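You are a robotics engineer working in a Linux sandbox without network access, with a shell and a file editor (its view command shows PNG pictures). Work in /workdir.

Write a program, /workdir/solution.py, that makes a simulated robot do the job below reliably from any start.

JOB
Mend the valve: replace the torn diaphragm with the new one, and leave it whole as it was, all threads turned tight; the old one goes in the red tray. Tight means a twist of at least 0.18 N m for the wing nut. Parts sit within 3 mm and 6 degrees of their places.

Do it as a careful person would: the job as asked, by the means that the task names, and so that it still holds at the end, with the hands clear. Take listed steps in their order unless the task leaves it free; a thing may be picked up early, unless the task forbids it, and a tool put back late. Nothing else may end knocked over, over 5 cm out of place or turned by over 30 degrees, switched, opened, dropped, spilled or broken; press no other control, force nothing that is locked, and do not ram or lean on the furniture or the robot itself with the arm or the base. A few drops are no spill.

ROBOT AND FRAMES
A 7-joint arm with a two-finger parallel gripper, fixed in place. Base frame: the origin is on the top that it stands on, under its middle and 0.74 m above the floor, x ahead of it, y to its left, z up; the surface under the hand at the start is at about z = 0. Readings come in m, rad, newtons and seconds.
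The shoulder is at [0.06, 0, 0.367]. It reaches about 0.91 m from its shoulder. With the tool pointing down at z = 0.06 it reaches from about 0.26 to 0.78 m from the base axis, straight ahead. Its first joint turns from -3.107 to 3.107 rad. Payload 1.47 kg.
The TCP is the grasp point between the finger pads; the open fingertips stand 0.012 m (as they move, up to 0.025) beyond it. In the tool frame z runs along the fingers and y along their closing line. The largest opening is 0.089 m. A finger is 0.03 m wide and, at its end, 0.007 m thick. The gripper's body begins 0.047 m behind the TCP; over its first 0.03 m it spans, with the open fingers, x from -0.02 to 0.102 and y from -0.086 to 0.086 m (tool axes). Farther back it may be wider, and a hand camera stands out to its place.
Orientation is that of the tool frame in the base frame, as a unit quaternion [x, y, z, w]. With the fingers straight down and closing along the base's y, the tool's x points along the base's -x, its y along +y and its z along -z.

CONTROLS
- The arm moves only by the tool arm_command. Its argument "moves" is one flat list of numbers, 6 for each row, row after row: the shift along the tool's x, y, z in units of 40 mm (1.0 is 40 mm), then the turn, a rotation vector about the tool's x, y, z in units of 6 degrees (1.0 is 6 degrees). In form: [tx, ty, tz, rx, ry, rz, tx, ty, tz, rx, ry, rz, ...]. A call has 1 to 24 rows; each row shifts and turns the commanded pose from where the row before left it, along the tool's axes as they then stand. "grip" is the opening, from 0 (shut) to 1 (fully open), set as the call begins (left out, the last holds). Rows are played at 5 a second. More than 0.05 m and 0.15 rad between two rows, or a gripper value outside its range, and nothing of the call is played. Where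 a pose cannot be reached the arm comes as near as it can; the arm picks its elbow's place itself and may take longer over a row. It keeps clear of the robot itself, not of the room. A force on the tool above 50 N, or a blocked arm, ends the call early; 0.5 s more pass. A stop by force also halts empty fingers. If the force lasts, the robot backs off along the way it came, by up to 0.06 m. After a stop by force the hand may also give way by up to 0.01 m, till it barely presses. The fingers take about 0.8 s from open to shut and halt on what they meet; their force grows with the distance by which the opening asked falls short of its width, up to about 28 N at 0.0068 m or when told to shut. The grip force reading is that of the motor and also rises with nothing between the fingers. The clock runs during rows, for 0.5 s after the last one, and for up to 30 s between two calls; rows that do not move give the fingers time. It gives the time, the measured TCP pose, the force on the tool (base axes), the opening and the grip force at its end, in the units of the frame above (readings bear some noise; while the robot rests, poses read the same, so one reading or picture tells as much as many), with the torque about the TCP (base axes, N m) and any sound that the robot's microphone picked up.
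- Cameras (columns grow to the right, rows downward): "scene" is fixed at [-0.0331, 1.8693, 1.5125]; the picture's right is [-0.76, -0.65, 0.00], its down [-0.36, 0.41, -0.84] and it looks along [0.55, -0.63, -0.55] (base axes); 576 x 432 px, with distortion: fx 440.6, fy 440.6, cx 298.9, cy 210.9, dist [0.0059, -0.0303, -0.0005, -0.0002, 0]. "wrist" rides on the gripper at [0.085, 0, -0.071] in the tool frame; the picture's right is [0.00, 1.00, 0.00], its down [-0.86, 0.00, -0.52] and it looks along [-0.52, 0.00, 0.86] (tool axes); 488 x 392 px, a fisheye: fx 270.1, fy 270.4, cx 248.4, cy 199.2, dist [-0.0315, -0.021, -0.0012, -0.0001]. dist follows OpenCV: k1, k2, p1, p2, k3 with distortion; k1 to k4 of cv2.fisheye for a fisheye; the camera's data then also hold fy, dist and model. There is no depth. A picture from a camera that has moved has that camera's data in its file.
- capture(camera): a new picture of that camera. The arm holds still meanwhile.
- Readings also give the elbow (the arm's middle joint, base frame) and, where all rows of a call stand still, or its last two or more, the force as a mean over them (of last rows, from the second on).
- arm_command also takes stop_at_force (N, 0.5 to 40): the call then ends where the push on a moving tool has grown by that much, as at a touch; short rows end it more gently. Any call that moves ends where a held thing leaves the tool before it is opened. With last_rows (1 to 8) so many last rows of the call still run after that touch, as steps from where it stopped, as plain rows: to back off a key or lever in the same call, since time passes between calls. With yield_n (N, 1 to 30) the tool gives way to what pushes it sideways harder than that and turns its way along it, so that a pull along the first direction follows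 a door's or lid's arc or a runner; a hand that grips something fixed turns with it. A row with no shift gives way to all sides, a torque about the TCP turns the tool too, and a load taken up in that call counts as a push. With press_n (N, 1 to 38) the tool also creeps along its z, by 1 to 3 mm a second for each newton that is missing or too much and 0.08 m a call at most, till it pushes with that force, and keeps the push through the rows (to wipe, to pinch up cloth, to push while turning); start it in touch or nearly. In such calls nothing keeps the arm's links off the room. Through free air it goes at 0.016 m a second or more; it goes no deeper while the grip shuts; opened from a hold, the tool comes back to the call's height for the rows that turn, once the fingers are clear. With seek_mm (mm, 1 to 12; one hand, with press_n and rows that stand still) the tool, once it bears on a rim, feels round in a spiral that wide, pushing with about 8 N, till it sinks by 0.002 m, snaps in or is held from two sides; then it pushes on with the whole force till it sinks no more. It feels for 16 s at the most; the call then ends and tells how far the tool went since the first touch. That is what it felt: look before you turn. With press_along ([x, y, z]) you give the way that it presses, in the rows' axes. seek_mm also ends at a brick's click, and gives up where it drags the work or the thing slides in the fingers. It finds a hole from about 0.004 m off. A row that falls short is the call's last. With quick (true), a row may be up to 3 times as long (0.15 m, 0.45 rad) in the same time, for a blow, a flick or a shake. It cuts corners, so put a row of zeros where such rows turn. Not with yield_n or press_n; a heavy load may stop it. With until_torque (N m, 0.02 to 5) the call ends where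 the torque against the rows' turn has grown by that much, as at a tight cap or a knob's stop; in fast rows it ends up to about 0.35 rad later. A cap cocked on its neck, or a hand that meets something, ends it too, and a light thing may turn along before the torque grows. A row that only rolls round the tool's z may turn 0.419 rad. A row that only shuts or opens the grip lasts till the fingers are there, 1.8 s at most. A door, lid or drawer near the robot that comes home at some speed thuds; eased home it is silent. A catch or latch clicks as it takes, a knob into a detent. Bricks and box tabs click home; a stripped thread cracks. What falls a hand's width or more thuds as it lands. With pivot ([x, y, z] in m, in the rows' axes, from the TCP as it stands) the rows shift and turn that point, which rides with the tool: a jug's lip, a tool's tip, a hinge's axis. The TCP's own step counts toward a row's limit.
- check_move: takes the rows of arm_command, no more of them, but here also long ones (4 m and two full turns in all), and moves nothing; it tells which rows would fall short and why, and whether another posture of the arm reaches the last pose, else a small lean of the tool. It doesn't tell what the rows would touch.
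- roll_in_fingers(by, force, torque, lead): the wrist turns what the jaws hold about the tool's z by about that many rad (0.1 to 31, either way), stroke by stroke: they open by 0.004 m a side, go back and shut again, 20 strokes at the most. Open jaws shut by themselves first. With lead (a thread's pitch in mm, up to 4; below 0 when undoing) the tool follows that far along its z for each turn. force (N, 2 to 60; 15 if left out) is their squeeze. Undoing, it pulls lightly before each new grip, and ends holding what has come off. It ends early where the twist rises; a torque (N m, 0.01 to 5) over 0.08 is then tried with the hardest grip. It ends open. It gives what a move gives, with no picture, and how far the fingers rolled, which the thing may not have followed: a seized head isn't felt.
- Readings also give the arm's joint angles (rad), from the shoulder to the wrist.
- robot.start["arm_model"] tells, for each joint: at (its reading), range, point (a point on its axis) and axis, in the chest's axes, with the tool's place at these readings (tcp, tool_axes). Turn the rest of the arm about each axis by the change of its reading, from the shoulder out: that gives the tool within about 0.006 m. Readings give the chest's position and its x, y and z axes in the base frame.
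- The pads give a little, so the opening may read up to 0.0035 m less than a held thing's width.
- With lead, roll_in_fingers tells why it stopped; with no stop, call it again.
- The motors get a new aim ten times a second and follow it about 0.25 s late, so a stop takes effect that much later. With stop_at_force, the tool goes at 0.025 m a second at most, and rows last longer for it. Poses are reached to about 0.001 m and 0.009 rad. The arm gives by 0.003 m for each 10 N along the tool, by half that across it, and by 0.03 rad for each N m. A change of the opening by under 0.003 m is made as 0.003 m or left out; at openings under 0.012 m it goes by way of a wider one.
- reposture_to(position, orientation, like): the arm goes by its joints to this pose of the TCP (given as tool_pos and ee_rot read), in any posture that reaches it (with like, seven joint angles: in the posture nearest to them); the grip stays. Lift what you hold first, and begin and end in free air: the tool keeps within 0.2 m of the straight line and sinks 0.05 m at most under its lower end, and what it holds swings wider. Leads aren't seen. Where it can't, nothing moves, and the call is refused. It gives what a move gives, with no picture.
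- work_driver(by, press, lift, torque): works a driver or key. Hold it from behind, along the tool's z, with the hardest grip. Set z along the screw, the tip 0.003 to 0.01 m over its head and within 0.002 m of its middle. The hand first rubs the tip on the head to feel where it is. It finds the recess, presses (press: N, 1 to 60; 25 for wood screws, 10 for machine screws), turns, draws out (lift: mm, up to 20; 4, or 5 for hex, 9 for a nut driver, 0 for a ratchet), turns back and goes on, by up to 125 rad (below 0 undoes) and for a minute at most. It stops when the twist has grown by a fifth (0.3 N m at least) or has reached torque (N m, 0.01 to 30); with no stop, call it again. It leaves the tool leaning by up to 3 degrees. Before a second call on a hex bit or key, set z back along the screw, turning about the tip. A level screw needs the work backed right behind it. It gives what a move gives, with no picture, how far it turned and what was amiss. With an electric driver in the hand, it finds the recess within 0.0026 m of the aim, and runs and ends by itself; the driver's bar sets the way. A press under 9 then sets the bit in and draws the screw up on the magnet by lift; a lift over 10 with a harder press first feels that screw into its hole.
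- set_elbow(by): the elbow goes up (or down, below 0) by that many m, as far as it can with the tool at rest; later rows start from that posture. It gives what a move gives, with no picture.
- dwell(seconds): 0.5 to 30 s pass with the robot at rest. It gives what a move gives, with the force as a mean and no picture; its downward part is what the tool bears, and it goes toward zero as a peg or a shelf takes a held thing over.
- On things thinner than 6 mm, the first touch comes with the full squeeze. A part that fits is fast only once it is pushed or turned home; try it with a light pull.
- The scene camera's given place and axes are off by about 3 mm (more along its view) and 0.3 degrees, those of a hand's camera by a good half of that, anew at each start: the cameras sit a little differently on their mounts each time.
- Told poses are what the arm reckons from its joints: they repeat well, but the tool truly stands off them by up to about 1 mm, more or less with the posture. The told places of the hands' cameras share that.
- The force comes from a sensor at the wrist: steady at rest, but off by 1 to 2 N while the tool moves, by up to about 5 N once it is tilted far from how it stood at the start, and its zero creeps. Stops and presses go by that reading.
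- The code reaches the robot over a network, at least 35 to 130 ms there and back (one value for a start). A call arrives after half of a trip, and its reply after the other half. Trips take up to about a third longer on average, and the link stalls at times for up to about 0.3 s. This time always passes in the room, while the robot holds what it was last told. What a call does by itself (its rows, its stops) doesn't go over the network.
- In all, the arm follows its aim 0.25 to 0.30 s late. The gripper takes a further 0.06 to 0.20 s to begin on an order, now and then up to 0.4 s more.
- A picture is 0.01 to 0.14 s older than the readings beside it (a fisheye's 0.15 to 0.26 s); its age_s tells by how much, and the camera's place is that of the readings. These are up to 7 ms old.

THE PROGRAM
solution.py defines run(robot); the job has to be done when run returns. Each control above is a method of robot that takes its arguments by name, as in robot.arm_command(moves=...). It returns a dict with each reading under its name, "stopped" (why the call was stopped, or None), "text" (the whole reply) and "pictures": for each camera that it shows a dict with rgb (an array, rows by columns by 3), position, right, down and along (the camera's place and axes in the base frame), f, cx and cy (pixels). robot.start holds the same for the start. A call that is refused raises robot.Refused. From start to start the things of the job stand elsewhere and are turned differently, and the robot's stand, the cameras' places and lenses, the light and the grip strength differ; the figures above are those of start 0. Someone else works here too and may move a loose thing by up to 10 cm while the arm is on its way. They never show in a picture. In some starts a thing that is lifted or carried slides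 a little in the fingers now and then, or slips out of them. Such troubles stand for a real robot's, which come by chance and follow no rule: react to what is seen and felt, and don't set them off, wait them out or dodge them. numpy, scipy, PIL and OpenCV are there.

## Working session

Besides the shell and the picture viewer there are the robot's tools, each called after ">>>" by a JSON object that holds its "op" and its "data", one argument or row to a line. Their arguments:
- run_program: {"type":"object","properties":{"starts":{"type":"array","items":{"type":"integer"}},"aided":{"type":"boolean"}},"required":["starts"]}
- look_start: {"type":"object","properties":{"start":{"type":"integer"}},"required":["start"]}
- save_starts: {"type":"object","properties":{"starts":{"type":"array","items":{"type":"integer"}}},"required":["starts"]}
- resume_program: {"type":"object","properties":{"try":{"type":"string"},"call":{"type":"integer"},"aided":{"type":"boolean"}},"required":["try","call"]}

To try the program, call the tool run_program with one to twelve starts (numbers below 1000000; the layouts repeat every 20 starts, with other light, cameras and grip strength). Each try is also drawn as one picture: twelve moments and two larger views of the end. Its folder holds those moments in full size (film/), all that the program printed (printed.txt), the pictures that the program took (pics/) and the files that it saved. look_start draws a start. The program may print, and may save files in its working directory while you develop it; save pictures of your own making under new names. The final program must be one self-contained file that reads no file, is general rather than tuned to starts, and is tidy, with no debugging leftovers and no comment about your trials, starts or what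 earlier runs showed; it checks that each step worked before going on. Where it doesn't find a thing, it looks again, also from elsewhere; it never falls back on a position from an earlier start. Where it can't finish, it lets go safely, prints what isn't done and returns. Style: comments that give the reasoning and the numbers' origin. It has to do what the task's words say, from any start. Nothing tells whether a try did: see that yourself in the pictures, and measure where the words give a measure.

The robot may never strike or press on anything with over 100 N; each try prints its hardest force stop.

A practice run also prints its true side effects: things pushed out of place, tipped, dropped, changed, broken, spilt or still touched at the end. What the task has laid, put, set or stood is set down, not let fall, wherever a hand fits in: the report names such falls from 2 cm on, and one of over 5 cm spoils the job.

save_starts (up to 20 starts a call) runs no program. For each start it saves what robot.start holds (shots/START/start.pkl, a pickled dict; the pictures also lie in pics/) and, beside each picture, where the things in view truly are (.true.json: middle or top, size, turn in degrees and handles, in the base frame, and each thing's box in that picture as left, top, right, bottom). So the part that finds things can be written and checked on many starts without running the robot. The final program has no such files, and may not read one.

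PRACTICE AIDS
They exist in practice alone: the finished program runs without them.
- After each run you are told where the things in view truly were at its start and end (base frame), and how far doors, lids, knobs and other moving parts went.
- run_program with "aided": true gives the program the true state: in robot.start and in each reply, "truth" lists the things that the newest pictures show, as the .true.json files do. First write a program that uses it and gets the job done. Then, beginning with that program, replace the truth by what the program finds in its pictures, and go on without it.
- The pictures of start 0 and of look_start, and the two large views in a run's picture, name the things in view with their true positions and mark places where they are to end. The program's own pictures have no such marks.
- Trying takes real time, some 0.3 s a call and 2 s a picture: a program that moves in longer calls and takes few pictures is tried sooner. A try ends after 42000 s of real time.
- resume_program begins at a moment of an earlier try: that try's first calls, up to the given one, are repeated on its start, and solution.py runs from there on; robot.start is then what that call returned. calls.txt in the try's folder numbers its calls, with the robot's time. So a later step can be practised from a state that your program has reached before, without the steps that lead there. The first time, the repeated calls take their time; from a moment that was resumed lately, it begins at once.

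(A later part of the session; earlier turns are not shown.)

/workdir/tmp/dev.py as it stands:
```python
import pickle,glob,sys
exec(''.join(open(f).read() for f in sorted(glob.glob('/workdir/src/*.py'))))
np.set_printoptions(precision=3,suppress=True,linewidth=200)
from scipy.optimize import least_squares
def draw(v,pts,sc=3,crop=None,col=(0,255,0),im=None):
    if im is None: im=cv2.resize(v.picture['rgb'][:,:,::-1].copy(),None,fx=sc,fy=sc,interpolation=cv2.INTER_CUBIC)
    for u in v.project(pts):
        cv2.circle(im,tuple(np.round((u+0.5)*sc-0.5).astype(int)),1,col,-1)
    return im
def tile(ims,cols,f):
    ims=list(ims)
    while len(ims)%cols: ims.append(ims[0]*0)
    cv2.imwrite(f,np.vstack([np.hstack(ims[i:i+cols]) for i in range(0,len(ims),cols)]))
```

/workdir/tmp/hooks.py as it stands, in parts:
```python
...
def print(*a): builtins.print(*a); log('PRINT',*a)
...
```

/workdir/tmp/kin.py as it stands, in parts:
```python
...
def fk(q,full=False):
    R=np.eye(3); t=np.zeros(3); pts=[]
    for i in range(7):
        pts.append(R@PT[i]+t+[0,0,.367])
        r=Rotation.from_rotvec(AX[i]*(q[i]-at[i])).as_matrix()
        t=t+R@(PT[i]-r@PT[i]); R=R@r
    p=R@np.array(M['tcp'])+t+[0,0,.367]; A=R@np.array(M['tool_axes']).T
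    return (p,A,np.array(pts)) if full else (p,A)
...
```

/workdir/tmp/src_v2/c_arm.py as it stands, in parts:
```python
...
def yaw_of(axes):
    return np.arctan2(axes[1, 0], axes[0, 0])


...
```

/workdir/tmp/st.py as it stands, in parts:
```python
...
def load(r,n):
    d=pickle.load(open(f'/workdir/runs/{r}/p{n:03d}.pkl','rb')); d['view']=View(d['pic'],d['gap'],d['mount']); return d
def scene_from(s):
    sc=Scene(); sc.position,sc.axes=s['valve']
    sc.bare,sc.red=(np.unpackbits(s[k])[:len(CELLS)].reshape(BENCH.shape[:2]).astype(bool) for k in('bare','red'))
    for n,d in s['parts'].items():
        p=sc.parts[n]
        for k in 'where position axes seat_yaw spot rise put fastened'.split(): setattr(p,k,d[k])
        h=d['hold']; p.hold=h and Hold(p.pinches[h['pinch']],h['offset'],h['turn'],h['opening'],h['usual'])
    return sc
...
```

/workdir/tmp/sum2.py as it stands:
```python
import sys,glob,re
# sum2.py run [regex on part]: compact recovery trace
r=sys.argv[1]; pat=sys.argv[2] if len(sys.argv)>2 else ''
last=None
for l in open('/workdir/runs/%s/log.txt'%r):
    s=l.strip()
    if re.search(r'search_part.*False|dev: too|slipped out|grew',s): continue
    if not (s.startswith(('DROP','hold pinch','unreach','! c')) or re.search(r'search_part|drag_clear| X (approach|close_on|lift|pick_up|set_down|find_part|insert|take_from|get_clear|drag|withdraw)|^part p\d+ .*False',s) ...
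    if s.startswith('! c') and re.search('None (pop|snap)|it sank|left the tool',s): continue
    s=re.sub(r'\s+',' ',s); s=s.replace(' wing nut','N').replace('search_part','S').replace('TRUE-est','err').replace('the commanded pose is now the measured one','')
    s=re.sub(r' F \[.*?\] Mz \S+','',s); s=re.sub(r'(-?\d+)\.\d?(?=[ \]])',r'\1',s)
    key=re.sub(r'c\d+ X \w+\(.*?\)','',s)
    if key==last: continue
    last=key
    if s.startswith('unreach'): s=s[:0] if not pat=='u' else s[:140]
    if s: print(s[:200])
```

```bash
cd /workdir && cat tmp/st.py tmp/show.py tmp/t10.py; ls tmp | tr '\n' ' '; nproc; free -g
```

```text
exec(open('/workdir/tmp/dev.py').read())
import re
def load(r,n):
    d=pickle.load(open(f'/workdir/runs/{r}/p{n:03d}.pkl','rb')); d['view']=View(d['pic'],d['gap'],d['mount']); return d
def scene_from(s):
    sc=Scene(); sc.position,sc.axes=s['valve']
    sc.bare,sc.red=(np.unpackbits(s[k])[:len(CELLS)].reshape(BENCH.shape[:2]).astype(bool) for k in('bare','red'))
    for n,d in s['parts'].items():
        p=sc.parts[n]
        for k in 'where position axes seat_yaw spot rise put fastened'.split(): setattr(p,k,d[k])
        h=d['hold']; p.hold=h and Hold(p.pinches[h['pinch']],h['offset'],h['turn'],h['opening'],h['usual'])
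    return sc
def crop(v,m,half,S=250,shape=None,txt='',others=()):
    dist=np.linalg.norm(m-v.eye); u=v.project(m); r=half*MM/dist*270
    M=np.array([[S/2/r,0,S/2-u[0]*S/2/r],[0,S/2/r,S/2-u[1]*S/2/r]])
    im=cv2.warpAffine((255*(v.picture['rgb'][:,:,::-1]/255.)**0.75).astype(np.uint8),M,(S,S),flags=cv2.INTER_CUBIC)
    if shape is not None:
        for q in v.project(v.edges(shape,others,spacing=1.5*MM)[0]): cv2.circle(im,tuple(np.round(M@[*q,1]).astype(int)),1,(0,255,0),-1)
    cv2.putText(im,txt,(2,12),0,.4,(255,255,255)); return im
exec(open('/workdir/tmp/st.py').read())
# show.py run part half n1 n2 ...   (part 'valve' = centre of the valve at z=.06)
r,name,half=sys.argv[1],sys.argv[2],float(sys.argv[3]); ims=[]
for n in map(int,sys.argv[4:]):
    d=load(r,n); sc=scene_from(d)
    if name=='valve': m=sc.position+[0,0,.06]; shape=None
    elif name[0] in '0123456789': m=np.array(eval(name))*MM; shape=None
    else: P=[p for k,p in sc.parts.items() if name.strip('-') in k][0]; m=P.middle; shape=None if name[-1]=='-' else P.shape
    ims.append(crop(d['view'],m,half,320,shape,'p%d'%n))
tile(ims,min(4,len(ims)),'/workdir/tmp/a.png')
exec(open('/workdir/tmp/t6.py').read().split("if __name__")[0])
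import time
for c in cases():
    if (c['run'],c['name']) not in known: 
        f='/workdir/tmp/kn_%s_%s.pk'%(c['run'].split('/')[-1],c['name'])
        import os
        if not os.path.exists(f): continue
        pose=pickle.load(open(f,'rb'))
    else: pose=known[c['run'],c['name']]
    sc=scene_of(c); part=sc.parts[c['name']]; part.lay(*pose)
    for p in sc.parts.values():
        if p.position is None: p.where='lost'
    t=time.time(); hs=list(islice(ways_to_take(sc,part),60)); t=time.time()-t
    s='%s %-16s tilt %3.0f z %.0f n %d t %.1f'%(c['run'][-7:],c['name'],np.degrees(np.arccos(np.clip(part.axes[2,2],-1,1))),part.middle[2]*1000,len(hs),t)
    if hs:
        h=hs[0]; pos,ax=h.tool_pose(part.position,part.axes)
        s+=' usual %d pinch %d lean %.0f right %.0f open %.0f tipz %.1f off %s'%(h.usual,part.pinches.index(h.pinch),np.degrees(np.arcsin(ax[2,0])),np.degrees(righting_lean(part,h.turn)),h.opening*1000,1000*(pos[2]-hand_depth(h.pinch,h.opening,ax[2])),(h.offset*1000).round(0))
        part.hold=h; part.where='hand'
        t=time.time(); w=next(ways_to_put(sc,part,sc.free_spots(part)),None); t=time.time()-t
        if w: s+=' | put lean %.0f roll %.0f r %.2f t %.1f'%(np.degrees(np.arcsin(w[2][2,0])),np.degrees(roll_of(*w[1:])),reach_of(w[0]),t)
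        else: s+=' | NO PUT'
    print(s,flush=True)
a.png b.png c.png chk.py col.py crops.py dev.py devlog.py drops.py f_bon.png f_bra.png f_cap.png f_coi.png f_job_old.py f_new.png f_nut.png f_plu.png f_tor.png fit3.py fitdims.py fitdims2.py hooks.py kin.py kn_020_start0_bonnet.pk kn_020_start0_cap.pk kn_020_start0_first wing nut.pk kn_020_start0_plunger.pk kn_020_start0_second wing nut.pk kn_020_start0_torn diaphragm.pk kn_020_start13_bonnet.pk kn_020_start13_bracket.pk kn_020_start13_cap.pk kn_020_start13_plunger.pk kn_020_start13_second wing nut.pk kn_020_start13_torn diaphragm.pk kn_020_start16_bracket.pk kn_020_start16_cap.pk kn_020_start16_coil.pk kn_020_start16_second wing nut.pk kn_020_start16_torn diaphragm.pk kn_020_start3_bracket.pk kn_020_start3_cap.pk kn_020_start3_coil.pk kn_020_start3_first wing nut.pk kn_020_start3_plunger.pk kn_020_start3_second wing nut.pk kn_020_start3_torn diaphragm.pk kn_020_start5_bonnet.pk kn_020_start5_bracket.pk kn_020_start5_cap.pk kn_020_start5_coil.pk kn_020_start5_first wing nut.pk kn_020_start5_plunger.pk kn_020_start5_torn diaphragm.pk kn_020_start9_bonnet.pk kn_020_start9_bracket.pk kn_020_start9_coil.pk kn_020_start9_first wing nut.pk kn_020_start9_plunger.pk kn_020_start9_second wing nut.pk kn_020_start9_torn diaphragm.pk known.pk lib0.py lib1.py m.py mont.py nohold.pk o.png o1.txt o2.txt ov.py s0.png s1.png show.py src_v1 src_v2 st.py sum.py sum2.py t1.py t10.py t11.py t12.py t13.py t14.py t15.py t16.py t2.py t3.py t4.py t5.py t6.py t7.py t8.py t9.py w0.png w1.png x_drop.py x_lean.py x_slip.py x_spike.py x_torque.py z.py 2
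               total        used        free      shared  buff/cache   available
Mem:               3           0           3           0           0           3
Swap:              0           0           0
```

```bash
cd /workdir && for s in 49 54 57; do echo == $s; python3 tmp/sum2.py 028_start$s | sed -e 's/ cpu .*//' -e 's/ q \[.*//' -e 's/ gap [0-9]*//' | cut -c1-140 | head -36; done
```

```text
== 49
c18 p8 S(new diaphragm:lost) -> True at [ 340 -184 -3] tilt 0 err [3 1 7] tilt 0/0 yaw -175
! c28 52 None thud
DROP cap off 8/20 at [ 96 -106 98]
c38 p12 S(cap:lost) -> True at [ 566 -147 11] tilt 90 err [-0 0 0] tilt 90/90 yaw 180
hold pinch 0 offset [-14 0 22] opening 44 righting 80
part p14 cap False [0 0] 0 agree 0.67 err [-1 1 0] tilt 90/90 yaw 178
c47 X pick_up(cap:loose) the cap has moved | p [ 551 -136 31] yaw 146 lean -10
c59 p17 S(cap:lost) -> True at [ 566 -146 11] tilt 90 err [-0 0 0] tilt 90/90 yaw 178
hold pinch 0 offset [ 5 0 28] opening 44 righting -50
c86 p22 S(cap:lost) -> True at [413 37 0 ] tilt 0 err [-0 -0 0] tilt 0/0 yaw 169
c333 p40 S(new diaphragm:lost) -> True at [ 344 -183 4 ] tilt 0 err [-0 0 0] tilt 0/0 yaw -175
part p41 new diaphragm False [0 0] 0 agree 0.04 err [-29 10 0] tilt 0/0 yaw -174
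c336 X pick_up(new diaphragm:loose) the new diaphragm is not where it was | p [ 344 -183 78] yaw -30 lean -0
c345 p44 S(new diaphragm:lost) -> True at [ 315 -173 4 ] tilt 0 err [-0 0 0] tilt 0/0 yaw -174
DROP bonnet on 17/19 at [ 0 -1 167]
c495 X find_part(bonnet:lost) the bonnet is not to be seen | p [ 218 -403 305] yaw -168 lean -0
c590 X find_part(bonnet:lost) the bonnet is not to be seen | p [ 218 -404 306] yaw -169 lean 0
c685 X find_part(bonnet:lost) the bonnet is not to be seen | p [ 218 -404 307] yaw -169 lean 0
== 54
c18 p8 S(new diaphragm:lost) -> True at [ 170 -126 -1] tilt 0 err [ 6 -0 6] tilt 0/0 yaw 165
DROP cap off 0/21 at [ -0 0 154]
c37 p12 S(cap:lost) -> True at [ 356 -154 107] tilt 0 err [ 0 -0 -0] tilt 0/0 yaw 0
DROP firstN off 11/19 at [ -18 -171 70]
c152 p20 S(firstN:lost) -> True at [479 -54 9] tilt 121 err [ 0 -0 -0] tilt 121/121 yaw -180
hold pinch 1 offset [-16 0 16] opening 48 righting 121
c177 p25 S(firstN:lost) -> True at [585 13 9] tilt 121 err [-0 -1 -0] tilt 121/121 yaw -179
hold pinch 1 offset [-16 -0 16] opening 48 righting 121
c199 X find_part(firstN:lost) a move fell short (out of reach) | p [598 -3 190] yaw -33 lean 0
c210 p32 S(firstN:lost) -> True at [585 13 9] tilt 121 err [ 0 -0 -0] tilt 121/121 yaw -178
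hold pinch 1 offset [-16 -0 16] opening 48 righting 121
c232 X find_part(firstN:lost) a move fell short (out of reach) | p [598 -2 189] yaw -33 lean 0
c243 p39 S(firstN:lost) -> True at [585 12 9] tilt 121 err [ 0 -1 -0] tilt 121/121 yaw 180
hold pinch 1 offset [-16 0 16] opening 48 righting 121
c268 X find_part(firstN:lost) a move fell short (out of reach) | p [598 -2 190 ] yaw -33 lean 0
c279 p46 S(firstN:lost) -> True at [585 12 9] tilt 121 err [ 0 -0 -0] tilt 121/121 yaw -179
hold pinch 1 offset [-16 -0 16] opening 48 righting 121
c301 X find_part(firstN:lost) a move fell short (out of reach) | p [597 -3 190] yaw -33 lean 0
DROP secondN off 2/21 at [-42 -30 127]
c401 p54 S(secondN:lost) -> True at [ 406 -162 30] tilt 180 err [187 174 -17] tilt 121/180 yaw 61
hold pinch 0 offset [-4 -0 16] opening 32 righting 160
c425 X find_part(secondN:lost) a move fell short (out of reach) | p [535 89 189] yaw -35 lean 0
c436 p61 S(secondN:lost) -> True at [489 108 9] tilt 121 err [ 0 -0 -0] tilt 121/121 yaw -179
hold pinch 1 offset [-16 -0 16] opening 48 righting 121
c461 X find_part(secondN:lost) a move fell short (out of reach) | p [538 89 190] yaw -35 lean 0
c472 p68 S(secondN:lost) -> True at [525 104 9] tilt 121 err [-0 -1 -0] tilt 121/121 yaw -179
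hold pinch 1 offset [-16 0 16] opening 48 righting 121
c494 X find_part(secondN:lost) a move fell short (out of reach) | p [536 89 190 ] yaw -35 lean 0
c505 p75 S(secondN:lost) -> True at [525 104 9] tilt 121 err [-0 -0 -0] tilt 121/121 yaw 179
hold pinch 1 offset [-16 0 16] opening 48 righting 121
c533 X find_part(secondN:lost) a move fell short (out of reach) | p [538 89 189] yaw -34 lean 0
c544 p82 S(secondN:lost) -> True at [526 103 9] tilt 121 err [-0 -0 -0] tilt 121/121 yaw -179
hold pinch 1 offset [-16 0 16] opening 48 righting 121
DROP bonnet off 1/19 at [ 3 -15 166]
c611 p93 S(bonnet:lost) -> True at [546 -41 26] tilt 107 err [ 0 -0 0] tilt 107/107 yaw -8
hold pinch 1 offset [ 9 0 30 ] opening 62 righting -57
== 57
c18 p8 S(new diaphragm:lost) -> True at [307 -67 0] tilt 0 err [ 4 -0 4] tilt 0/0 yaw -171
DROP cap off 15/20 at [ 17 -251 59]
c42 p12 S(cap:lost) -> True at [434 187 0 ] tilt 0 err [-0 0 0] tilt 0/0 yaw -89
part p13 cap False [0 0] 0 agree 0.01 err [ 32 -41 0] tilt 0/0 yaw -95
c45 X pick_up(cap:loose) the cap is not where it was | p [433 187 68] yaw 30 lean -0
c54 p16 S(cap:lost) -> True at [466 144 0 ] tilt 0 err [0 1 0] tilt 0/0 yaw -95
DROP coil off 10/15 at [ 87 -120 81]
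c94 p23 S(coil:lost) -> True at [438 45 0 ] tilt 0 err [0 0 0 ] tilt 0/0 yaw 0
DROP bracket off 9/14 at [ -13 -140 67]
c295 p34 S(bracket:lost) -> True at [489 76 0 ] tilt 0 err [0 1 0] tilt 0/0 yaw 0
DROP bonnet off 0/14 at [ 0 0 166]
c332 p41 S(bonnet:lost) -> True at [499 -45 44] tilt 0 err [0 0 1] tilt 0/0 yaw -0
DROP plunger off 3/18 at [-28 -40 108]
c369 p47 S(plunger:lost) -> True at [515 -9 14] tilt 0 err [0 1 0] tilt 0/0 yaw -149
hold pinch 0 offset [-4 -0 44] opening 28 righting -10
c412 p56 S(new diaphragm:lost) -> True at [311 -67 4 ] tilt 0 err [0 0 0] tilt 0/0 yaw -171
DROP new diaphragm on 5/13 at [104 -2 83]
c433 p61 S(new diaphragm:lost) -> True at [444 -35 26] tilt 110 err [1 0 1] tilt 112/110 yaw 173
c439 p61 drag_clear(new diaphragm:loose) -> p [450 3 103] yaw -36 lean -0.0
c439 X pick_up(new diaphragm:loose) the new diaphragm lay out of the fingers' reach | p [450 3 103] yaw -36 lean -0
c448 p64 S(new diaphragm:lost) -> True at [451 -15 15] tilt 0 err [0 1 0] tilt 0/0 yaw -155
! c459 1061 stopped in row 1: the force on the tool passed its limit at 50 N (the readings are from after the stop); 
c463 X insert(new diaphragm:hand) the new diaphragm has slid in the fingers | p [499 -45 94] yaw -78 lean -0
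part p68 new diaphragm False [0 0] 0 agree 0.01 err [ 132 -247 15] tilt 0/0 yaw 116
c485 p74 S(new diaphragm:lost) -> True at [450 -15 14] tilt 0 err [1 0 0] tilt 0/0 yaw -157
c496 X insert(new diaphragm:hand) the new diaphragm has slid in the fingers | p [499 -45 93] yaw -78 lean 0
DROP plunger on 0/18 at [ -98 -258 54]
c550 p87 S(plunger:lost) -> True at [540 228 0 ] tilt 0 err [-0 1 0 ] tilt 0/0 yaw 170
c564 X insert(plunger:hand) the plunger meets no seat | p [499 -44 91] yaw -78 lean 0
DROP bracket on 14/15 at [ 1 -0 153]
c636 p104 S(bracket:lost) -> True at [499 -45 69] tilt 0 err [0 1 0] tilt 0/0 yaw 0
DROP secondN on 14/19 at [-28 -54 114]
c657 p109 S(secondN:lost) -> True at [511 44 5] tilt 90 err [0 1 0] tilt 90/90 yaw 2
hold pinch 1 offset [-16 0 21] opening 48 righting 90
c666 X close_on(secondN:lost) the secondN is not between the fingers | p [523 58 33] yaw 51 lean 0
c676 p114 S(secondN:lost) -> True at [523 50 9] tilt 121 err [ 1 0 -0] tilt 121/121 yaw 4
```

```bash
cd /workdir && cat tmp/kin.py | head -40; python3 tmp/show.py 028_start47 "[370,-55,70]" 70 52 53 54 55 56 57 58 59; grep -n "DROP bonnet" -A6 runs/028_start47/log.txt | cut -c1-150
```

```text
exec(open('/workdir/tmp/dev.py').read())
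M=pickle.load(open('/workdir/shots/7/start.pkl','rb'))['arm_model']
at=np.array(M['at']); PT=np.array(M['point']); AX=unit(np.array(M['axis'])); RG=np.array(M['range'])
def fk(q,full=False):
    R=np.eye(3); t=np.zeros(3); pts=[]
    for i in range(7):
        pts.append(R@PT[i]+t+[0,0,.367])
        r=Rotation.from_rotvec(AX[i]*(q[i]-at[i])).as_matrix()
        t=t+R@(PT[i]-r@PT[i]); R=R@r
    p=R@np.array(M['tcp'])+t+[0,0,.367]; A=R@np.array(M['tool_axes']).T
    return (p,A,np.array(pts)) if full else (p,A)
def ik(p,A,q0,w=0.01):
    def r(q):
        P,B=fk(q); return np.r_[(P-p)*10,Rotation.from_matrix(A.T@B).as_rotvec(),w*(q-q0)]
    s=least_squares(r,np.clip(q0,RG[:,0]+.01,RG[:,1]-.01),bounds=(RG[:,0],RG[:,1]))
    return s.x,np.linalg.norm(s.fun[:3])/10,np.linalg.norm(s.fun[3:6])
if __name__=='__main__':
    print(fk([-0.18, -0.18, -0.01, 2.197, -0.005, 1.124, -0.182],True))
    for z in [.037,.08,.13,.2]:
      for r in [.14,.16,.18,.2,.22,.24,.26,.28,.30,.35,.45,.55,.6,.65]:
        q,e,f=ik(np.array([.06+r,0,z]),pointing_down(0),np.array([0,.2,0,2.6,0,.2,0]),0.001)
        print(z,r,q,'%.4f %.3f'%(e,f), fk(q,True)[2][[3,4]].round(3).tolist())
225: DROP bonnet off 3/17 at [-47.6   6.2 166.3]
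226-c452 X set_down(bonnet:hand, bench) the bonnet has slipped out of the fingers | p [384.6 -26.4 166.3] yaw -20 lean 0 F [-0.3 -0.1 -0.2] Mz 0.01 ga
227-PRINT Setback: the bonnet has slipped out of the fingers.
228-1137s c452 > get_clear()
229-c457 p56 reposture() ->  p [408.9 -28.5 340. ] yaw -5 lean 0 F [-0.4  0.   0.3] Mz 0.01 gap 35.9 
230-1145s c457 > find_part(bonnet:lost)
231- c463 p59 search_part(bonnet:lost) -> False at [385.  -26.6  99.7] tilt 0 TRUE-est [  0.1 -21.5 -51.3] tilt 52/0 yaw -16 Traceback (most recent call last):
  File "/workdir/tmp/show.py", line 8, in <module>
    else: P=[p for k,p in sc.parts.items() if name.strip('-') in k][0]; m=P.middle; shape=None if name[-1]=='-' else P.shape
            ~~~~~~~~~~~~~~~~~~~~~~~~~~~~~~~~~~~~~~~~~~~~~~~~~~~~~~~^^^
IndexError: list index out of range
```

```bash
cd /workdir && python3 tmp/show.py 028_start47 "370,-55,70" 70 57 58 59 && cp tmp/a.png tmp/b.png; grep -n "DROP bonnet" -A12 runs/028_start49/log.txt | cut -c1-150 | grep search_part | head -5; ls runs/028_start49 | head -5; ls runs/028_start49/film
```

```text
197- c411 p57 search_part(bonnet:lost) -> False at [ 533.7 -232.7  100.7] tilt 0 TRUE-est [  99.4   31.6 -113.3] tilt 91/0 yaw -96 
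198- c411 p57 search_part(bonnet:lost) -> False at [ 533.7 -232.7  100.7] tilt 0 TRUE-est [  99.4   31.6 -113.3] tilt 91/0 yaw -96 cpu 17.9
199- c418 p60 search_part(bonnet:lost) -> False at [ 533.7 -232.7  100.7] tilt 0 TRUE-est [  99.4   31.6 -113.3] tilt 91/0 yaw -96 
200- c418 p60 search_part(bonnet:lost) -> False at [ 533.7 -232.7  100.7] tilt 0 TRUE-est [  99.4   31.6 -113.3] tilt 91/0 yaw -96 cpu 16.9
201- c425 p63 search_part(bonnet:lost) -> False at [ 533.7 -232.7  100.7] tilt 0 TRUE-est [  99.4   31.6 -113.3] tilt 91/0 yaw -96 
calls.txt
film
film.png
log.txt
p001.pkl
00_0s.png
01_55s.png
02_110s.png
03_180s.png
04_291s.png
05_452s.png
06_689s.png
07_852s.png
08_1117s.png
09_1389s.png
10_1719s.png
11_2125s.png
```

View /workdir/tmp/b.png

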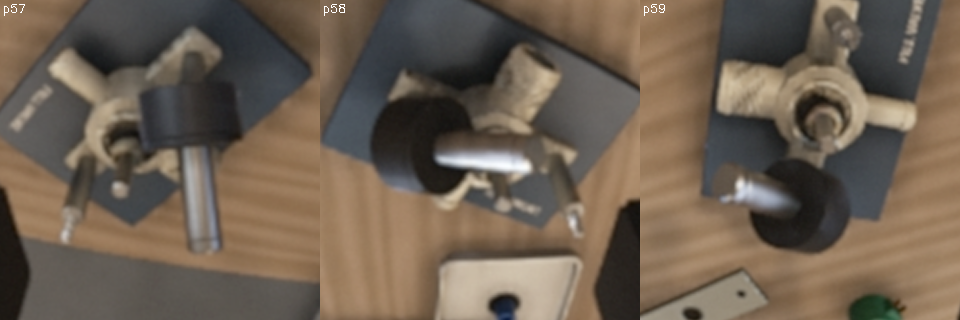

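```bash
cd /workdir && for d in runs/02[1467]_*; do [ -f $d/log.txt ] && grep -n -A14 "left the tool\|slipped out of the fingers |" $d/log.txt | grep -E "left the tool|X (set_down|insert|lift|discard).*slipped|search_part.*True" | sed -e 's/^[0-9]*[-:] *//' -e 's/ F \[.*//' -e 's/stopped in row/row/' -e 's/: the held.*//' -e 's/ the [a-z ]* has slipped out of the fingers//' -e 's/TRUE-est.*tilt/tilt/' -e 's/  */ /g' | cut -c1-90 | tr '\n' '|' | sed "s#^#$(basename $d): #" | cut -c1-600; echo; done | grep -v '^$'; grep -h "blocked" runs/028_*/log.txt | cut -c1-220 | head
```

```text
021_start0: ! c359 702.4 row 8|c360 X lift(bracket:lost) | p [476.2 146.8 31.3] yaw 20 lean 0|
021_start1: ! c39 76.1 row 6|c40 X lift(coil:valve) | p [ 392.8 -122.2 145.6] yaw -85 lean 0|c50 p14 search_part(coil:lost) -> True at [ 393.6 -123.1 74.9] tilt 0 tilt 0/0 yaw -1 cpu |
024_start0: ! c39 75.0 row 10|c40 X lift(coil:valve) | p [546.4 -28.4 160.9] yaw 48 lean -0|c49 p14 search_part(coil:lost) -> True at [546.8 -26.8 74.2] tilt 0 tilt 0/0 yaw 0 cpu 35.|! c239 543.8 row 14|c240 X set_down(bracket:hand, bench) | p [497.3 115.2 60.2] yaw 6 lean 0|c249 p24 search_part(bracket:lost) -> True at [504.9 97.8 0. ] tilt 0 tilt 0/0 yaw 1 cpu 2|
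024_start2: ! c201 444.3 row 17|
026_start14: ! c15 588.5 row 2|! c37 615.4 row 5|! c55 635.5 row 3|! c63 645.5 row 3|! c65 647.8 row 1|
027_start25: ! c395 768.5 row 9|c396 X insert(bracket:hand) | p [462. -60.3 104.3] yaw -23 lean 0|c405 p48 search_part(bracket:lost) -> True at [472.5 -43.3 0. ] tilt 0 tilt 0/0 yaw 0 cpu |! c615 1257.6 row 9|c616 X insert(coil:hand) | p [398.3 -44.3 132.4] yaw 24 lean 0|c625 p63 search_part(coil:lost) -> True at [346.8 30.3 0. ] tilt 0 tilt 180/0 yaw -180 cpu|
027_start32: ! c209 463.5 row 20|c210 X set_down(second wing nut:hand, bench) | p [594.1 116.6 40.6] yaw 13 lean 0|c219 p18 search_part(second wing nut:lost) -> True at [593.9 97.2 0. ] tilt 0 tilt 0/0 yaw|! c465 1000.8 row 7|c466 X insert(first wing nut:hand) | p [418.9 22.9 71.2] yaw 25 lean 0|c477 p54 search_part(first wing nut:lost) -> True at [409.2 54.5 0. ] tilt 0 tilt 0/0 yaw |
 ! c250 556.5 stopped in row 10: the arm was blocked (forearm on something outside); the commanded pose is now the measured one 
 ! c351 867.1 stopped in row 11: the arm was blocked (hand on something outside); the commanded pose is now the measured one 
 ! c419 1067.0 stopped in row 18: the arm was blocked (forearm on something outside); the commanded pose is now the measured one 
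```

```bash
cd /workdir && grep -n -B8 -A3 "c666 X close_on" runs/028_start57/log.txt | cut -c1-200; sed -n '660,667p' runs/028_start57/calls.txt | cut -c1-300
```

```text
352-1475s c651 > find_part(second wing nut:lost)
353- c657 p109 search_part(second wing nut:lost) -> False at [515.6  13.8  87.8] tilt 0 TRUE-est [  0.4  39.2 -89.8] tilt 90/0 yaw 75 
354- c657 p109 search_part(second wing nut:lost) -> True at [511.3  44.7   5.7] tilt 90 TRUE-est [0.1 1.8 0.3] tilt 90/90 yaw 2 cpu 28.5
355-1487s c657 > pick_up(second wing nut:loose)
356- part p110 second wing nut True [-0.7  0.1] -3.6 agree 0.46 TRUE-est [0.4 2.  0.3] tilt 90/90 yaw 6
357- hold pinch 1 offset [-16.   0.  21.] opening 48 righting 90
358- c663 p110 approach(second wing nut:lost) ->  p [520.3  57.3  26.3] yaw 51 lean 0 F [ 0.  -0.3 -0.7] Mz -0.01 gap 48.8 
359- part p111 second wing nut True [-0.2 -0.6] 2.1 agree 0.43 TRUE-est [0.9 2.4 0.3] tilt 90/90 yaw 4
360: c666 X close_on(second wing nut:lost) the second wing nut is not between the fingers | p [523.6  58.3  33.2] yaw 51 lean 0 F [-0.1 -0.2 -1. ] Mz -0.01 gap 47.6 q [-0.1  0.6  0.2  2.2 -0.4  0.4 -0
361-c666 X pick_up(second wing nut:loose) the second wing nut is not between the fingers | p [523.6  58.3  33.2] yaw 51 lean 0 F [-0.1 -0.2 -1. ] Mz -0.01 gap 47.6 q [-0.1  0.6  0.2  2.2 -0.4  0.4 -0.
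362-PRINT Setback: the second wing nut is not between the fingers.
363-1534s c666 > get_clear()
660 1523.3 s arm_command
661 1523.4 s capture
662 1524.4 s arm_command
663 1528.5 s arm_command
664 1528.6 s capture
665 1531.0 s arm_command
666 1534.0 s arm_command
667 1535.4 s arm_command
```

```bash
cd /workdir && grep -n "DROP plunger on" -A42 runs/028_start54/log.txt | grep -v "valve p\|PRINT\|> get_clear" | sed -e 's/^[0-9]*[-:]//' -e 's/ F \[.*//' -e 's/  */ /g' | cut -c1-140; grep -h "cap False\|plunger False\|nut False\|diaphragm False" runs/028_*/log.txt | sed -e 's/  */ /g' | awk '{ if ($0 !~ /agree 0\.[01]/) print }' | cut -c1-120 | head -20
```

```text
 DROP plunger on 5/11 at [-26.4 -56.6 88.7]
 c791 X insert(plunger:hand) the plunger has slipped out of the fingers | p [ 415.7 -138.6 88.7] yaw 16 lean 0
c791 X fit(plunger:hand) the plunger has slipped out of the fingers | p [ 415.7 -138.6 88.7] yaw 16 lean 0
1894s c794 > find_part(plunger:lost)
 c800 p129 search_part(plunger:lost) -> False at [ 416.1 -138.5 49.1] tilt 0 TRUE-est [ 4.9 2.5 -49.1] tilt 0/0 yaw 9 
 c800 p129 search_part(plunger:lost) -> True at [ 420.5 -135.5 0. ] tilt 0 TRUE-est [ 0.5 -0.5 0. ] tilt 0/0 yaw 116 cpu 7.5
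1907s c800 > pick_up(plunger:loose)
 part p130 plunger True [ 0.6 -0.1] 0.0 agree 0.78 TRUE-est [-0.1 -0.4 0. ] tilt 0/0 yaw 116
 c805 p130 approach(plunger:lost) -> p [ 421.3 -135.5 39.5] yaw 0 lean -0
 part p131 plunger True [ 0.4 -0.5] 0.0 agree 0.72 TRUE-est [-0.5 0.1 0. ] tilt 0/0 yaw 116
 c807 p131 close_on(plunger:lost) -> p [ 421.3 -135.4 39.7] yaw 0 lean 0
 c809 p131 lift(plunger:lost) -> p [ 420.9 -135.3 51.3] yaw 0 lean -0
1930s c809 > fit(plunger:hand)
 c817 p132 insert(plunger:hand) -> p [ 354.9 -153.6 91.4] yaw 40 lean 0
 c820 p132 let_go(plunger:hand) -> p [ 355. -152.5 133.2] yaw 40 lean 0
 c822 p133 check_seat(plunger:valve) -> valve TRUE-est [-0. -0.4 0. ] tilt 0/0 yaw 24 
1947s c822 > pick_up(bonnet:loose)
 part p134 bonnet True [ 0.1 -0.2] 0.0 agree 0.78 TRUE-est [ 0.2 -0.7 0.4] tilt 0/0 yaw -44
 c828 p134 approach(bonnet:lost) -> p [439.8 124.6 67.1] yaw 15 lean -0
 part p135 bonnet True [0.3 0.2] 0.0 agree 0.79 TRUE-est [-0.1 -0.9 0.4] tilt 0/0 yaw -44
 c830 p135 close_on(bonnet:lost) -> p [439.8 124.7 66.9] yaw 15 lean -0
 c832 p135 lift(bonnet:lost) -> p [439.6 124.8 79.4] yaw 15 lean -0
1963s c832 > fit(bonnet:hand)
 DROP bonnet on 1/19 at [ 145.4 -231.7 83.2]
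 c836 X insert(bonnet:hand) the bonnet has slid in the fingers | p [ 354.7 -154. 144.3] yaw 39 lean -0
c836 X fit(bonnet:hand) the bonnet has slid in the fingers | p [ 354.7 -154. 144.3] yaw 39 lean -0
1974s c838 > set_down(bonnet:hand, bench)
 c844 p136 let_go(bonnet:hand) -> p [438.7 123.6 125.2] yaw 18 lean -0
 part p137 bonnet True [-0.3 1.1] 0.0 agree 0.79 TRUE-est [ 0.4 -0.8 0.4] tilt 0/0 yaw -47
c847 p137 reposture() -> p [439. 123.6 340.1] yaw 18 lean 0
1989s c847 > pick_up(bonnet:loose)
 part p138 bonnet True [ 0.1 -0.1] 0.0 agree 0.79 TRUE-est [ 0.2 -0.7 0.4] tilt 0/0 yaw -47
 c856 p138 approach(bonnet:lost) -> p [439.5 125.2 67.1] yaw 15 lean -0
 part p139 bonnet True [-0.2 -0.4] 0.0 agree 0.81 TRUE-est [ 0.5 -0.3 0.4] tilt 0/0 yaw -47
 c858 p139 close_on(bonnet:lost) -> p [439.4 125.2 67. ] yaw 15 lean -0
 c860 p139 lift(bonnet:lost) -> p [439.3 124.9 80. ] yaw 15 lean -0
 part p18 cap False [0. 0.] 0.0 agree 0.72 TRUE-est [0.7 0.9 0.2] tilt 180/180 yaw 169
 part p30 second wing nut False [0. 0.] 0.0 agree 0.37 TRUE-est [-1.6 1.3 0.3] tilt 90/90 yaw -172
 part p45 second wing nut False [0. 0.] 0.0 agree 0.40 TRUE-est [-1. -0.2 0.3] tilt 90/90 yaw 172
 part p85 plunger False [0. 0.] 0.0 agree 0.28 TRUE-est [-1. 0.7 0. ] tilt 0/0 yaw 135
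 part p103 torn diaphragm False [0. 0.] 0.0 agree 0.26 TRUE-est [-158. -27.4 -47.5] tilt 112/110 yaw -100
 part p110 torn diaphragm False [0. 0.] 0.0 agree 0.35 
 part p118 torn diaphragm False [0. 0.] 0.0 agree 0.27 
 part p14 cap False [0. 0.] 0.0 agree 0.67 TRUE-est [-1.1 1. 0.2] tilt 90/90 yaw 178
 part p124 second wing nut False [0. 0.] 0.0 agree 0.33 TRUE-est [-0.8 2.8 -0.7] tilt 121/90 yaw 0
```

```bash
cd /workdir && for s in 41 42 43 44 47 49 54 57; do grep -H -B7 "blocked" runs/028_start$s/log.txt | grep -E "blocked|> |hold" | sed -e 's/runs.028_//' -e 's/log.txt//' -e 's/  */ /g' | cut -c1-130 | tail -n 12;  grep -A1 "blocked" runs/028_start$s/log.txt | grep " X " | sed -e 's/a move fell.*one)//' -e 's/  */ /g'| cut -c1-200; done; cat tmp/t16.py
```

```text
start44/-818s c338 > find_part(second wing nut:lost)
start44/- c345 p48 search_part(second wing nut:lost) -> False at [587.4 122.8 5.7] tilt 90 TRUE-est [-1. -0.2 0.3] tilt 90/90 yaw 
start44/- c345 p48 search_part(second wing nut:lost) -> True at [588.9 120.4 5.7] tilt 90 TRUE-est [-1.5 1.5 0.3] tilt 90/90 yaw -
start44/-835s c345 > pick_up(second wing nut:loose)
start44/- hold pinch 1 offset [-3. -0. 31.7] opening 48 righting -40
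start44/: ! c351 867.1 stopped in row 11: the arm was blocked (hand on something outside); the commanded pose is now the measured 
start44/- hold pinch 1 offset [-16.1 -0. 16.8] opening 48 righting 121
start44/- c412 p61 approach(second wing nut:lost) -> p [621.1 123.6 26. ] yaw 17 lean -0 F [0.4 0.3 0.1] Mz 0.02 gap 48.5 
start44/- c414 p62 close_on(second wing nut:lost) -> p [621.2 123.6 26.2] yaw 17 lean -0 F [0.4 0.3 0.3] Mz 0.01 gap 28.4 
start44/- c416 p62 lift(second wing nut:lost) -> p [621.3 123.7 37.9] yaw 17 lean -0 F [ 0.5 0.3 -0.6] Mz 0.02 gap 28.4 
start44/-1059s c416 > set_down(second wing nut:hand, bench)
start44/: ! c419 1067.0 stopped in row 18: the arm was blocked (forearm on something outside); the commanded pose is now the measu
 c351 X approach(second wing nut:lost) something is in the way to the second wing nut | p [567.8 86.7 45. ] yaw 55 lean 50 F [0.3 0.2 0. ] Mz 0.03 gap 48.5 q [ 0.3 1.2 -0.6 1.9 -1.1 -1.3 0.4]
exec(open('/workdir/tmp/st.py').read())
import time
for o in pickle.load(open('/workdir/tmp/nohold.pk','rb')):
    sc=Scene(); sc.position,sc.axes=o['valve']; sc.bare=clearance(o['bare'])>0
    for n,(w,p,a,s) in o['parts'].items():
        P=sc.parts[n]; P.where,P.position,P.axes=w,p,a
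    part=sc.parts[o['name']]; t=time.time(); W=ways_to_drag(sc,part); t=time.time()-t
    s='%s %-16s at %s n %d t %.1f'%(o['run'][-7:],o['name'],((part.middle-sc.position)@sc.axes*1000).round(),len(W),t)
    if W:
        p,a,sh=W[0]; s+=' lean %.0f roll %.0f shift %s'%(np.degrees(np.arcsin(a[2,0])),np.degrees(roll_of(p,a)),(sh@sc.axes*1000).round())
        part.position=part.position+sh; m=(part.middle-sc.position)@sc.axes
        if abs(m[0])>.075 or abs(m[1])>.055: part.position,_=part.resting(at_height(part.middle,0),part.axes)
        s+=' then holds %d'%len(list(islice(ways_to_take(sc,part),10)))
    print(s)
```

```bash
cd /workdir && cat > tmp/z.py <<'E'
exec(open('/workdir/tmp/kin.py').read())
exec(open('/workdir/tmp/st.py').read().split('\n',1)[1])
np.set_printoptions(precision=3,suppress=True)
print(RG)
p,A,pts=fk([0,0.3,0,2.1,0,0.74,0],True); print(p); print(pts); print(((pts-p)@A))
p,A,pts=fk([0.3,1.2,-0.6,1.9,-1.1,-1.3,0.4],True); print(p,'\n',pts)
d=load('028_start44',48); sc=scene_from(d); print(sc.position, np.degrees(yaw_of(sc.axes)), [(n,p.where,p.position) for n,p in sc.parts.items() if p.where=='loose'])
E
python3 tmp/z.py; grep -A2 "blocked" runs/028_start44/log.txt | grep "X set\|X find\|X get" | cut -c1-260;  grep -B6 -A1 "c250 556" runs/028_start4*/log.txt | cut -c1-200
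```

```text
(array([ 0.47, -0.08,  0.34]), array([[ 1.   , -0.006,  0.   ],
       [-0.006, -1.   , -0.003],
       [ 0.   ,  0.003, -1.   ]]), array([[ 0.06 ,  0.   ,  0.367],
       [ 0.06 ,  0.   ,  0.367],
       [ 0.008,  0.009,  0.655],
       [ 0.059, -0.   ,  0.665],
       [ 0.395, -0.065,  0.587],
       [ 0.395, -0.065,  0.587],
       [ 0.47 , -0.079,  0.49 ]]))
0.037 0.14 [ 1.167  0.353 -0.608  2.994  2.197  0.246 -1.623] 0.0000 0.000 [[0.143, 0.118, 0.627], [0.204, 0.076, 0.284]]
0.037 0.16 [ 1.035  0.347 -0.54   2.946  2.106  0.205 -1.593] 0.0000 0.000 [[0.156, 0.108, 0.627], [0.222, 0.076, 0.284]]
0.037 0.18 [ 0.892  0.342 -0.449  2.9    2.008  0.162 -1.547] 0.0000 0.000 [[0.167, 0.097, 0.627], [0.238, 0.076, 0.284]]
0.037 0.2 [ 0.729  0.338 -0.33   2.857  1.897  0.114 -1.482] 0.0000 0.000 [[0.179, 0.083, 0.627], [0.253, 0.076, 0.284]]
0.037 0.22 [ 0.516  0.335 -0.158  2.82   1.756  0.053 -1.388] 0.0000 0.000 [[0.191, 0.065, 0.627], [0.266, 0.075, 0.284]]
0.037 0.24 [ 0.     0.284  0.     2.991  0.    -0.133  0.   ] 0.0000 0.000 [[0.192, -0.0, 0.634], [0.224, 0.0, 0.284]]
0.037 0.26 [ 0.     0.298 -0.     2.93   0.    -0.086  0.   ] 0.0000 0.000 [[0.196, -0.0, 0.632], [0.244, 0.0, 0.284]]
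0.037 0.28 [ 0.     0.315 -0.     2.868  0.    -0.042  0.   ] 0.0000 0.000 [[0.201, -0.0, 0.629], [0.264, 0.0, 0.284]]
0.037 0.3 [ 0.     0.336 -0.     2.805  0.     0.001  0.   ] 0.0000 0.000 [[0.206, -0.0, 0.626], [0.284, 0.0, 0.284]]
0.037 0.35 [ 0.     0.398 -0.     2.642  0.     0.102  0.   ] 0.0000 0.000 [[0.222, -0.0, 0.617], [0.334, 0.0, 0.284]]
0.037 0.45 [ 0.     0.555 -0.     2.288 -0.     0.299  0.   ] 0.0000 0.000 [[0.259, -0.0, 0.588], [0.434, 0.0, 0.284]]
0.037 0.55 [ 0.     0.754 -0.     1.877 -0.     0.511  0.   ] 0.0000 0.000 [[0.299, -0.0, 0.545], [0.534, 0.0, 0.284]]
0.037 0.6 [-0.     0.876 -0.     1.632 -0.     0.633  0.   ] 0.0000 0.000 [[0.319, -0.0, 0.514], [0.584, 0.0, 0.284]]
0.037 0.65 [-0.     1.029 -0.     1.334 -0.     0.779  0.   ] 0.0000 0.000 [[0.338, -0.0, 0.473], [0.634, 0.0, 0.284]]
0.08 0.14 [ 0.856 -0.878 -1.643  3.159 -1.571  0.939  0.826] 0.0053 0.090 [[-0.05, -0.206, 0.551], [0.175, -0.056, 0.328]]
0.08 0.16 [ 0.853 -0.622 -1.557  3.159 -1.571  0.627  0.874] 0.0008 0.008 [[-0.012, -0.163, 0.606], [0.174, -0.058, 0.327]]
0.08 0.18 [ 0.54  -0.14  -0.948  3.159 -1.056  0.131  0.649] 0.0000 0.000 [[0.073, -0.042, 0.661], [0.179, -0.046, 0.327]]
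0.08 0.2 [ 0.178 -0.089 -0.341  3.159 -0.421  0.073  0.258] 0.0000 0.000 [[0.086, -0.013, 0.663], [0.186, -0.019, 0.327]]
0.08 0.22 [ 0.    -0.045  0.     3.107  0.     0.08   0.   ] 0.0000 0.000 [[0.099, -0.0, 0.662], [0.204, 0.0, 0.327]]
0.08 0.24 [0.    0.001 0.    3.041 0.    0.099 0.   ] 0.0000 0.000 [[0.113, -0.0, 0.66], [0.224, 0.0, 0.327]]
0.08 0.26 [ 0.     0.044 -0.     2.976  0.     0.122  0.   ] 0.0000 0.000 [[0.125, -0.0, 0.657], [0.244, 0.0, 0.327]]
0.08 0.28 [ 0.     0.086 -0.     2.91  -0.     0.146  0.   ] 0.0000 0.000 [[0.137, -0.0, 0.654], [0.264, 0.0, 0.327]]
0.08 0.3 [ 0.     0.126 -0.     2.844 -0.     0.172  0.   ] 0.0000 0.000 [[0.149, -0.0, 0.651], [0.284, 0.0, 0.327]]
0.08 0.35 [ 0.     0.226 -0.     2.675 -0.     0.242  0.   ] 0.0000 0.000 [[0.177, -0.0, 0.641], [0.334, 0.0, 0.327]]
0.08 0.45 [ 0.     0.427 -0.     2.315 -0.     0.4    0.   ] 0.0000 0.000 [[0.229, -0.0, 0.612], [0.434, 0.0, 0.327]]
0.08 0.55 [ 0.     0.65  -0.     1.903 -0.     0.589  0.   ] 0.0000 0.000 [[0.279, -0.0, 0.569], [0.534, 0.0, 0.327]]
0.08 0.6 [-0.     0.781 -0.     1.659 -0.     0.702  0.   ] 0.0000 0.000 [[0.304, -0.0, 0.538], [0.584, 0.0, 0.327]]
0.08 0.65 [-0.     0.938 -0.     1.365 -0.     0.839  0.   ] 0.0000 0.000 [[0.327, -0.0, 0.498], [0.634, 0.0, 0.327]]
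0.13 0.14 [ 0.762 -2.025 -1.633  3.159 -1.531  2.106  0.826] 0.0042 0.114 [[-0.093, -0.219, 0.236], [0.181, -0.056, 0.382]]
0.13 0.16 [ 0.769 -1.933 -1.617  3.159 -1.571  1.97   0.802] 0.0019 0.051 [[-0.1, -0.228, 0.261], [0.182, -0.055, 0.38]]
0.13 0.18 [ 0.717 -1.161 -1.304  3.159 -1.311  1.156  0.735] 0.0000 0.000 [[-0.105, -0.211, 0.497], [0.184, -0.051, 0.377]]
0.13 0.2 [ 0.39  -0.573 -0.675  3.159 -0.692  0.559  0.41 ] 0.0000 0.000 [[-0.043, -0.078, 0.635], [0.19, -0.03, 0.377]]
0.13 0.22 [ 0.    -0.408  0.     3.124  0.     0.425  0.   ] 0.0000 0.000 [[-0.008, -0.0, 0.657], [0.204, 0.0, 0.377]]
0.13 0.24 [ 0.    -0.316  0.     3.057  0.     0.401  0.   ] 0.0000 0.000 [[0.019, -0.0, 0.662], [0.224, 0.0, 0.377]]
0.13 0.26 [ 0.    -0.238  0.     2.99   0.     0.39   0.   ] 0.0000 0.000 [[0.042, -0.0, 0.664], [0.244, 0.0, 0.377]]
0.13 0.28 [ 0.    -0.168  0.     2.922  0.     0.387  0.   ] 0.0000 0.000 [[0.063, -0.0, 0.665], [0.264, 0.0, 0.377]]
0.13 0.3 [ 0.    -0.105  0.     2.855  0.     0.391  0.   ] 0.0000 0.000 [[0.082, -0.0, 0.664], [0.284, 0.0, 0.377]]
0.13 0.35 [ 0.     0.037 -0.     2.684 -0.     0.42   0.   ] 0.0000 0.000 [[0.123, -0.0, 0.658], [0.334, 0.0, 0.377]]
0.13 0.45 [ 0.     0.288 -0.     2.323 -0.     0.531  0.   ] 0.0000 0.000 [[0.194, -0.0, 0.633], [0.434, 0.0, 0.377]]
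0.13 0.55 [-0.     0.54  -0.     1.91  -0.     0.691  0.   ] 0.0000 0.000 [[0.256, -0.0, 0.591], [0.534, 0.0, 0.377]]
0.13 0.6 [-0.     0.681 -0.     1.667 -0.     0.794  0.   ] 0.0000 0.000 [[0.285, -0.0, 0.562], [0.584, 0.0, 0.377]]
0.13 0.65 [-0.     0.846 -0.     1.374 -0.     0.922  0.   ] 0.0000 0.000 [[0.314, -0.0, 0.522], [0.634, 0.0, 0.377]]
0.2 0.14 [ 0.843 -2.025 -1.027  3.159 -1.018  2.017  0.86 ] 0.0001 0.002 [[-0.09, -0.235, 0.263], [0.151, -0.058, 0.447]]
0.2 0.16 [ 0.609 -1.517 -0.842  3.159 -0.842  1.505  0.622] 0.0000 0.000 [[-0.156, -0.198, 0.418], [0.158, -0.044, 0.447]]
0.2 0.18 [ 0.236 -1.09  -0.351  3.159 -0.354  1.074  0.243] 0.0000 0.000 [[-0.166, -0.073, 0.546], [0.166, -0.018, 0.447]]
0.2 0.2 [ 0.    -0.898  0.     3.114  0.     0.926  0.   ] 0.0000 0.000 [[-0.136, -0.0, 0.591], [0.184, 0.0, 0.447]]
0.2 0.22 [ 0.    -0.762  0.     3.056  0.     0.848  0.   ] 0.0000 0.000 [[-0.104, -0.0, 0.615], [0.204, 0.0, 0.447]]
0.2 0.24 [ 0.    -0.644  0.     2.996  0.     0.79   0.   ] 0.0000 0.000 [[-0.074, -0.0, 0.633], [0.224, 0.0, 0.447]]
0.2 0.26 [ 0.    -0.541  0.     2.935  0.     0.748  0.   ] 0.0000 0.000 [[-0.046, -0.0, 0.645], [0.244, 0.0, 0.447]]
0.2 0.28 [ 0.    -0.449  0.     2.872  0.     0.718  0.   ] 0.0000 0.000 [[-0.02, -0.0, 0.654], [0.264, 0.0, 0.447]]
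0.2 0.3 [ 0.    -0.365  0.     2.809  0.     0.698  0.   ] 0.0000 0.000 [[0.004, -0.0, 0.659], [0.284, 0.0, 0.447]]
0.2 0.35 [-0.    -0.182  0.     2.645  0.     0.679  0.   ] 0.0000 0.000 [[0.058, -0.0, 0.665], [0.334, 0.0, 0.447]]
0.2 0.45 [-0.     0.124 -0.     2.291 -0.     0.727  0.   ] 0.0000 0.000 [[0.148, -0.0, 0.651], [0.434, 0.0, 0.447]]
0.2 0.55 [-0.     0.412 -0.     1.88  -0.     0.85   0.   ] 0.0000 0.000 [[0.225, -0.0, 0.615], [0.534, 0.0, 0.447]]
0.2 0.6 [-0.     0.566 -0.     1.635 -0.     0.94   0.   ] 0.0000 0.000 [[0.262, -0.0, 0.586], [0.584, 0.0, 0.447]]
0.2 0.65 [-0.     0.745  0.     1.337 -0.     1.06   0.   ] 0.0000 0.000 [[0.297, -0.0, 0.547], [0.634, 0.0, 0.447]]
[[-3.054  3.054]
 [-2.025  2.059]
 [-3.054  3.054]
 [-0.052  3.159]
 [-3.054  3.054]
 [-1.658  3.107]
 [-3.054  3.054]]
[0.562 0.    0.185]
[[ 0.06   0.     0.367]
 [ 0.06   0.     0.367]
 [ 0.147  0.     0.647]
 [ 0.197 -0.     0.631]
 [ 0.485  0.     0.431]
 [ 0.485  0.     0.431]
 [ 0.562  0.     0.334]]
[[-0.502 -0.    -0.183]
 [-0.502 -0.    -0.183]
 [-0.414 -0.    -0.463]
 [-0.364 -0.    -0.448]
 [-0.076 -0.    -0.247]
 [-0.076 -0.    -0.247]
 [-0.     0.    -0.15 ]]
[0.573 0.102 0.047] 
 [[ 0.06   0.     0.367]
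 [ 0.06   0.     0.367]
 [ 0.321  0.081  0.473]
 [ 0.345  0.057  0.433]
 [ 0.47  -0.111  0.151]
 [ 0.47  -0.111  0.151]
 [ 0.509  0.006  0.142]]
[ 0.459 -0.11   0.   ] 142.66196932480685 [('cap', 'loose', array([0.477, 0.191, 0.   ])), ('coil', 'loose', array([0.362, 0.088, 0.   ])), ('first wing nut', 'loose', array([0.41 , 0.164, 0.   ])), ('new diaphragm', 'loose', array([ 0.272, -0.036, -0.003]))]
runs/028_start44/log.txt- hold pinch 1 offset [-16.1  -0.   16.8] opening 48 righting 121
runs/028_start44/log.txt- c243 p24 approach(second wing nut:lost) ->  p [569.7   2.6  25.9] yaw 70 lean 0 F [0.  0.2 0.2] Mz 0.01 gap 48.5 
runs/028_start44/log.txt- part p25 second wing nut True [-0.5 -0.2] -1.6 agree 0.58 TRUE-est [-0.1  2.  -0.1] tilt 121/121 yaw -180
runs/028_start44/log.txt- c245 p25 close_on(second wing nut:lost) ->  p [569.8   2.6  26.1] yaw 70 lean 0 F [0.5 0.1 0.6] Mz 0.01 gap 28.4 
runs/028_start44/log.txt- c247 p25 lift(second wing nut:lost) ->  p [569.7   2.6  38.3] yaw 70 lean 0 F [ 0.4  0.3 -0.4] Mz 0.00 gap 28.4 
runs/028_start44/log.txt-549s c247 > set_down(second wing nut:hand, bench)
runs/028_start44/log.txt: ! c250 556.5 stopped in row 10: the arm was blocked (forearm on something outside); the commanded pose is now the measured one 
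runs/028_start44/log.txt- c253 p25 let_go(second wing nut:hand) ->  p [552.  109.2  58.8] yaw 13 lean 65 F [-0.1  0.   0.2] Mz 0.00 gap 47.9 
```

```bash
cd /workdir && grep -n "new diaphragm\|DROP\|check_seat\|insert" runs/028_start54/log.txt | sed -n '/c7[0-9][0-9]/,$p' | grep "DROP\|check_seat\| insert\|True at" | sed -e 's/^[0-9]*[-:]//' -e 's/ F \[.*//' -e 's/  */ /g' | cut -c1-140 | head -24; python3 tmp/show.py 028_start54 valve 45 125 126 133 140
```

```text
 c734 p117 search_part(new diaphragm:lost) -> True at [ 176.8 -126. 4. ] tilt 0 TRUE-est [ 0.2 -1. 0.4] tilt 0/0 yaw 165 
 c772 p123 insert(new diaphragm:hand) -> p [ 355.1 -153.1 78.7] yaw 40 lean 0
 c777 p124 check_seat(new diaphragm:valve) -> valve TRUE-est [0.7 0.3 0.4] tilt 0/0 yaw 113 
 DROP plunger on 5/11 at [-26.4 -56.6 88.7]
 c791 X insert(plunger:hand) the plunger has slipped out of the fingers | p [ 415.7 -138.6 88.7] yaw 16 lean 0
 c817 p132 insert(plunger:hand) -> p [ 354.9 -153.6 91.4] yaw 40 lean 0
 c822 p133 check_seat(plunger:valve) -> valve TRUE-est [-0. -0.4 0. ] tilt 0/0 yaw 24 
 DROP bonnet on 1/19 at [ 145.4 -231.7 83.2]
 c836 X insert(bonnet:hand) the bonnet has slid in the fingers | p [ 354.7 -154. 144.3] yaw 39 lean -0
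 c874 X insert(bonnet:hand) the bonnet does not go into its place | p [ 354.5 -155.4 118.1] yaw 41 lean -2
 c903 p144 insert(bonnet:hand) -> p [ 355.5 -152.3 112.6] yaw 41 lean 1
 c908 p145 check_seat(bonnet:valve) -> valve TRUE-est [0.8 0. 0.4] tilt 0/0 yaw -153 
 DROP bracket on 8/15 at [ 6.3 -70.3 110.3]
 c921 X insert(bracket:hand) the bracket has slipped out of the fingers | p [ 405.4 -104.4 110.3] yaw -31 lean 0
 c954 p153 insert(bracket:hand) -> p [ 357.4 -154.7 94.9] yaw 129 lean -0
 c960 p154 check_seat(bracket:valve) -> valve TRUE-est [ 1.8 -1.5 0.2] tilt 0/0 yaw 1 
```

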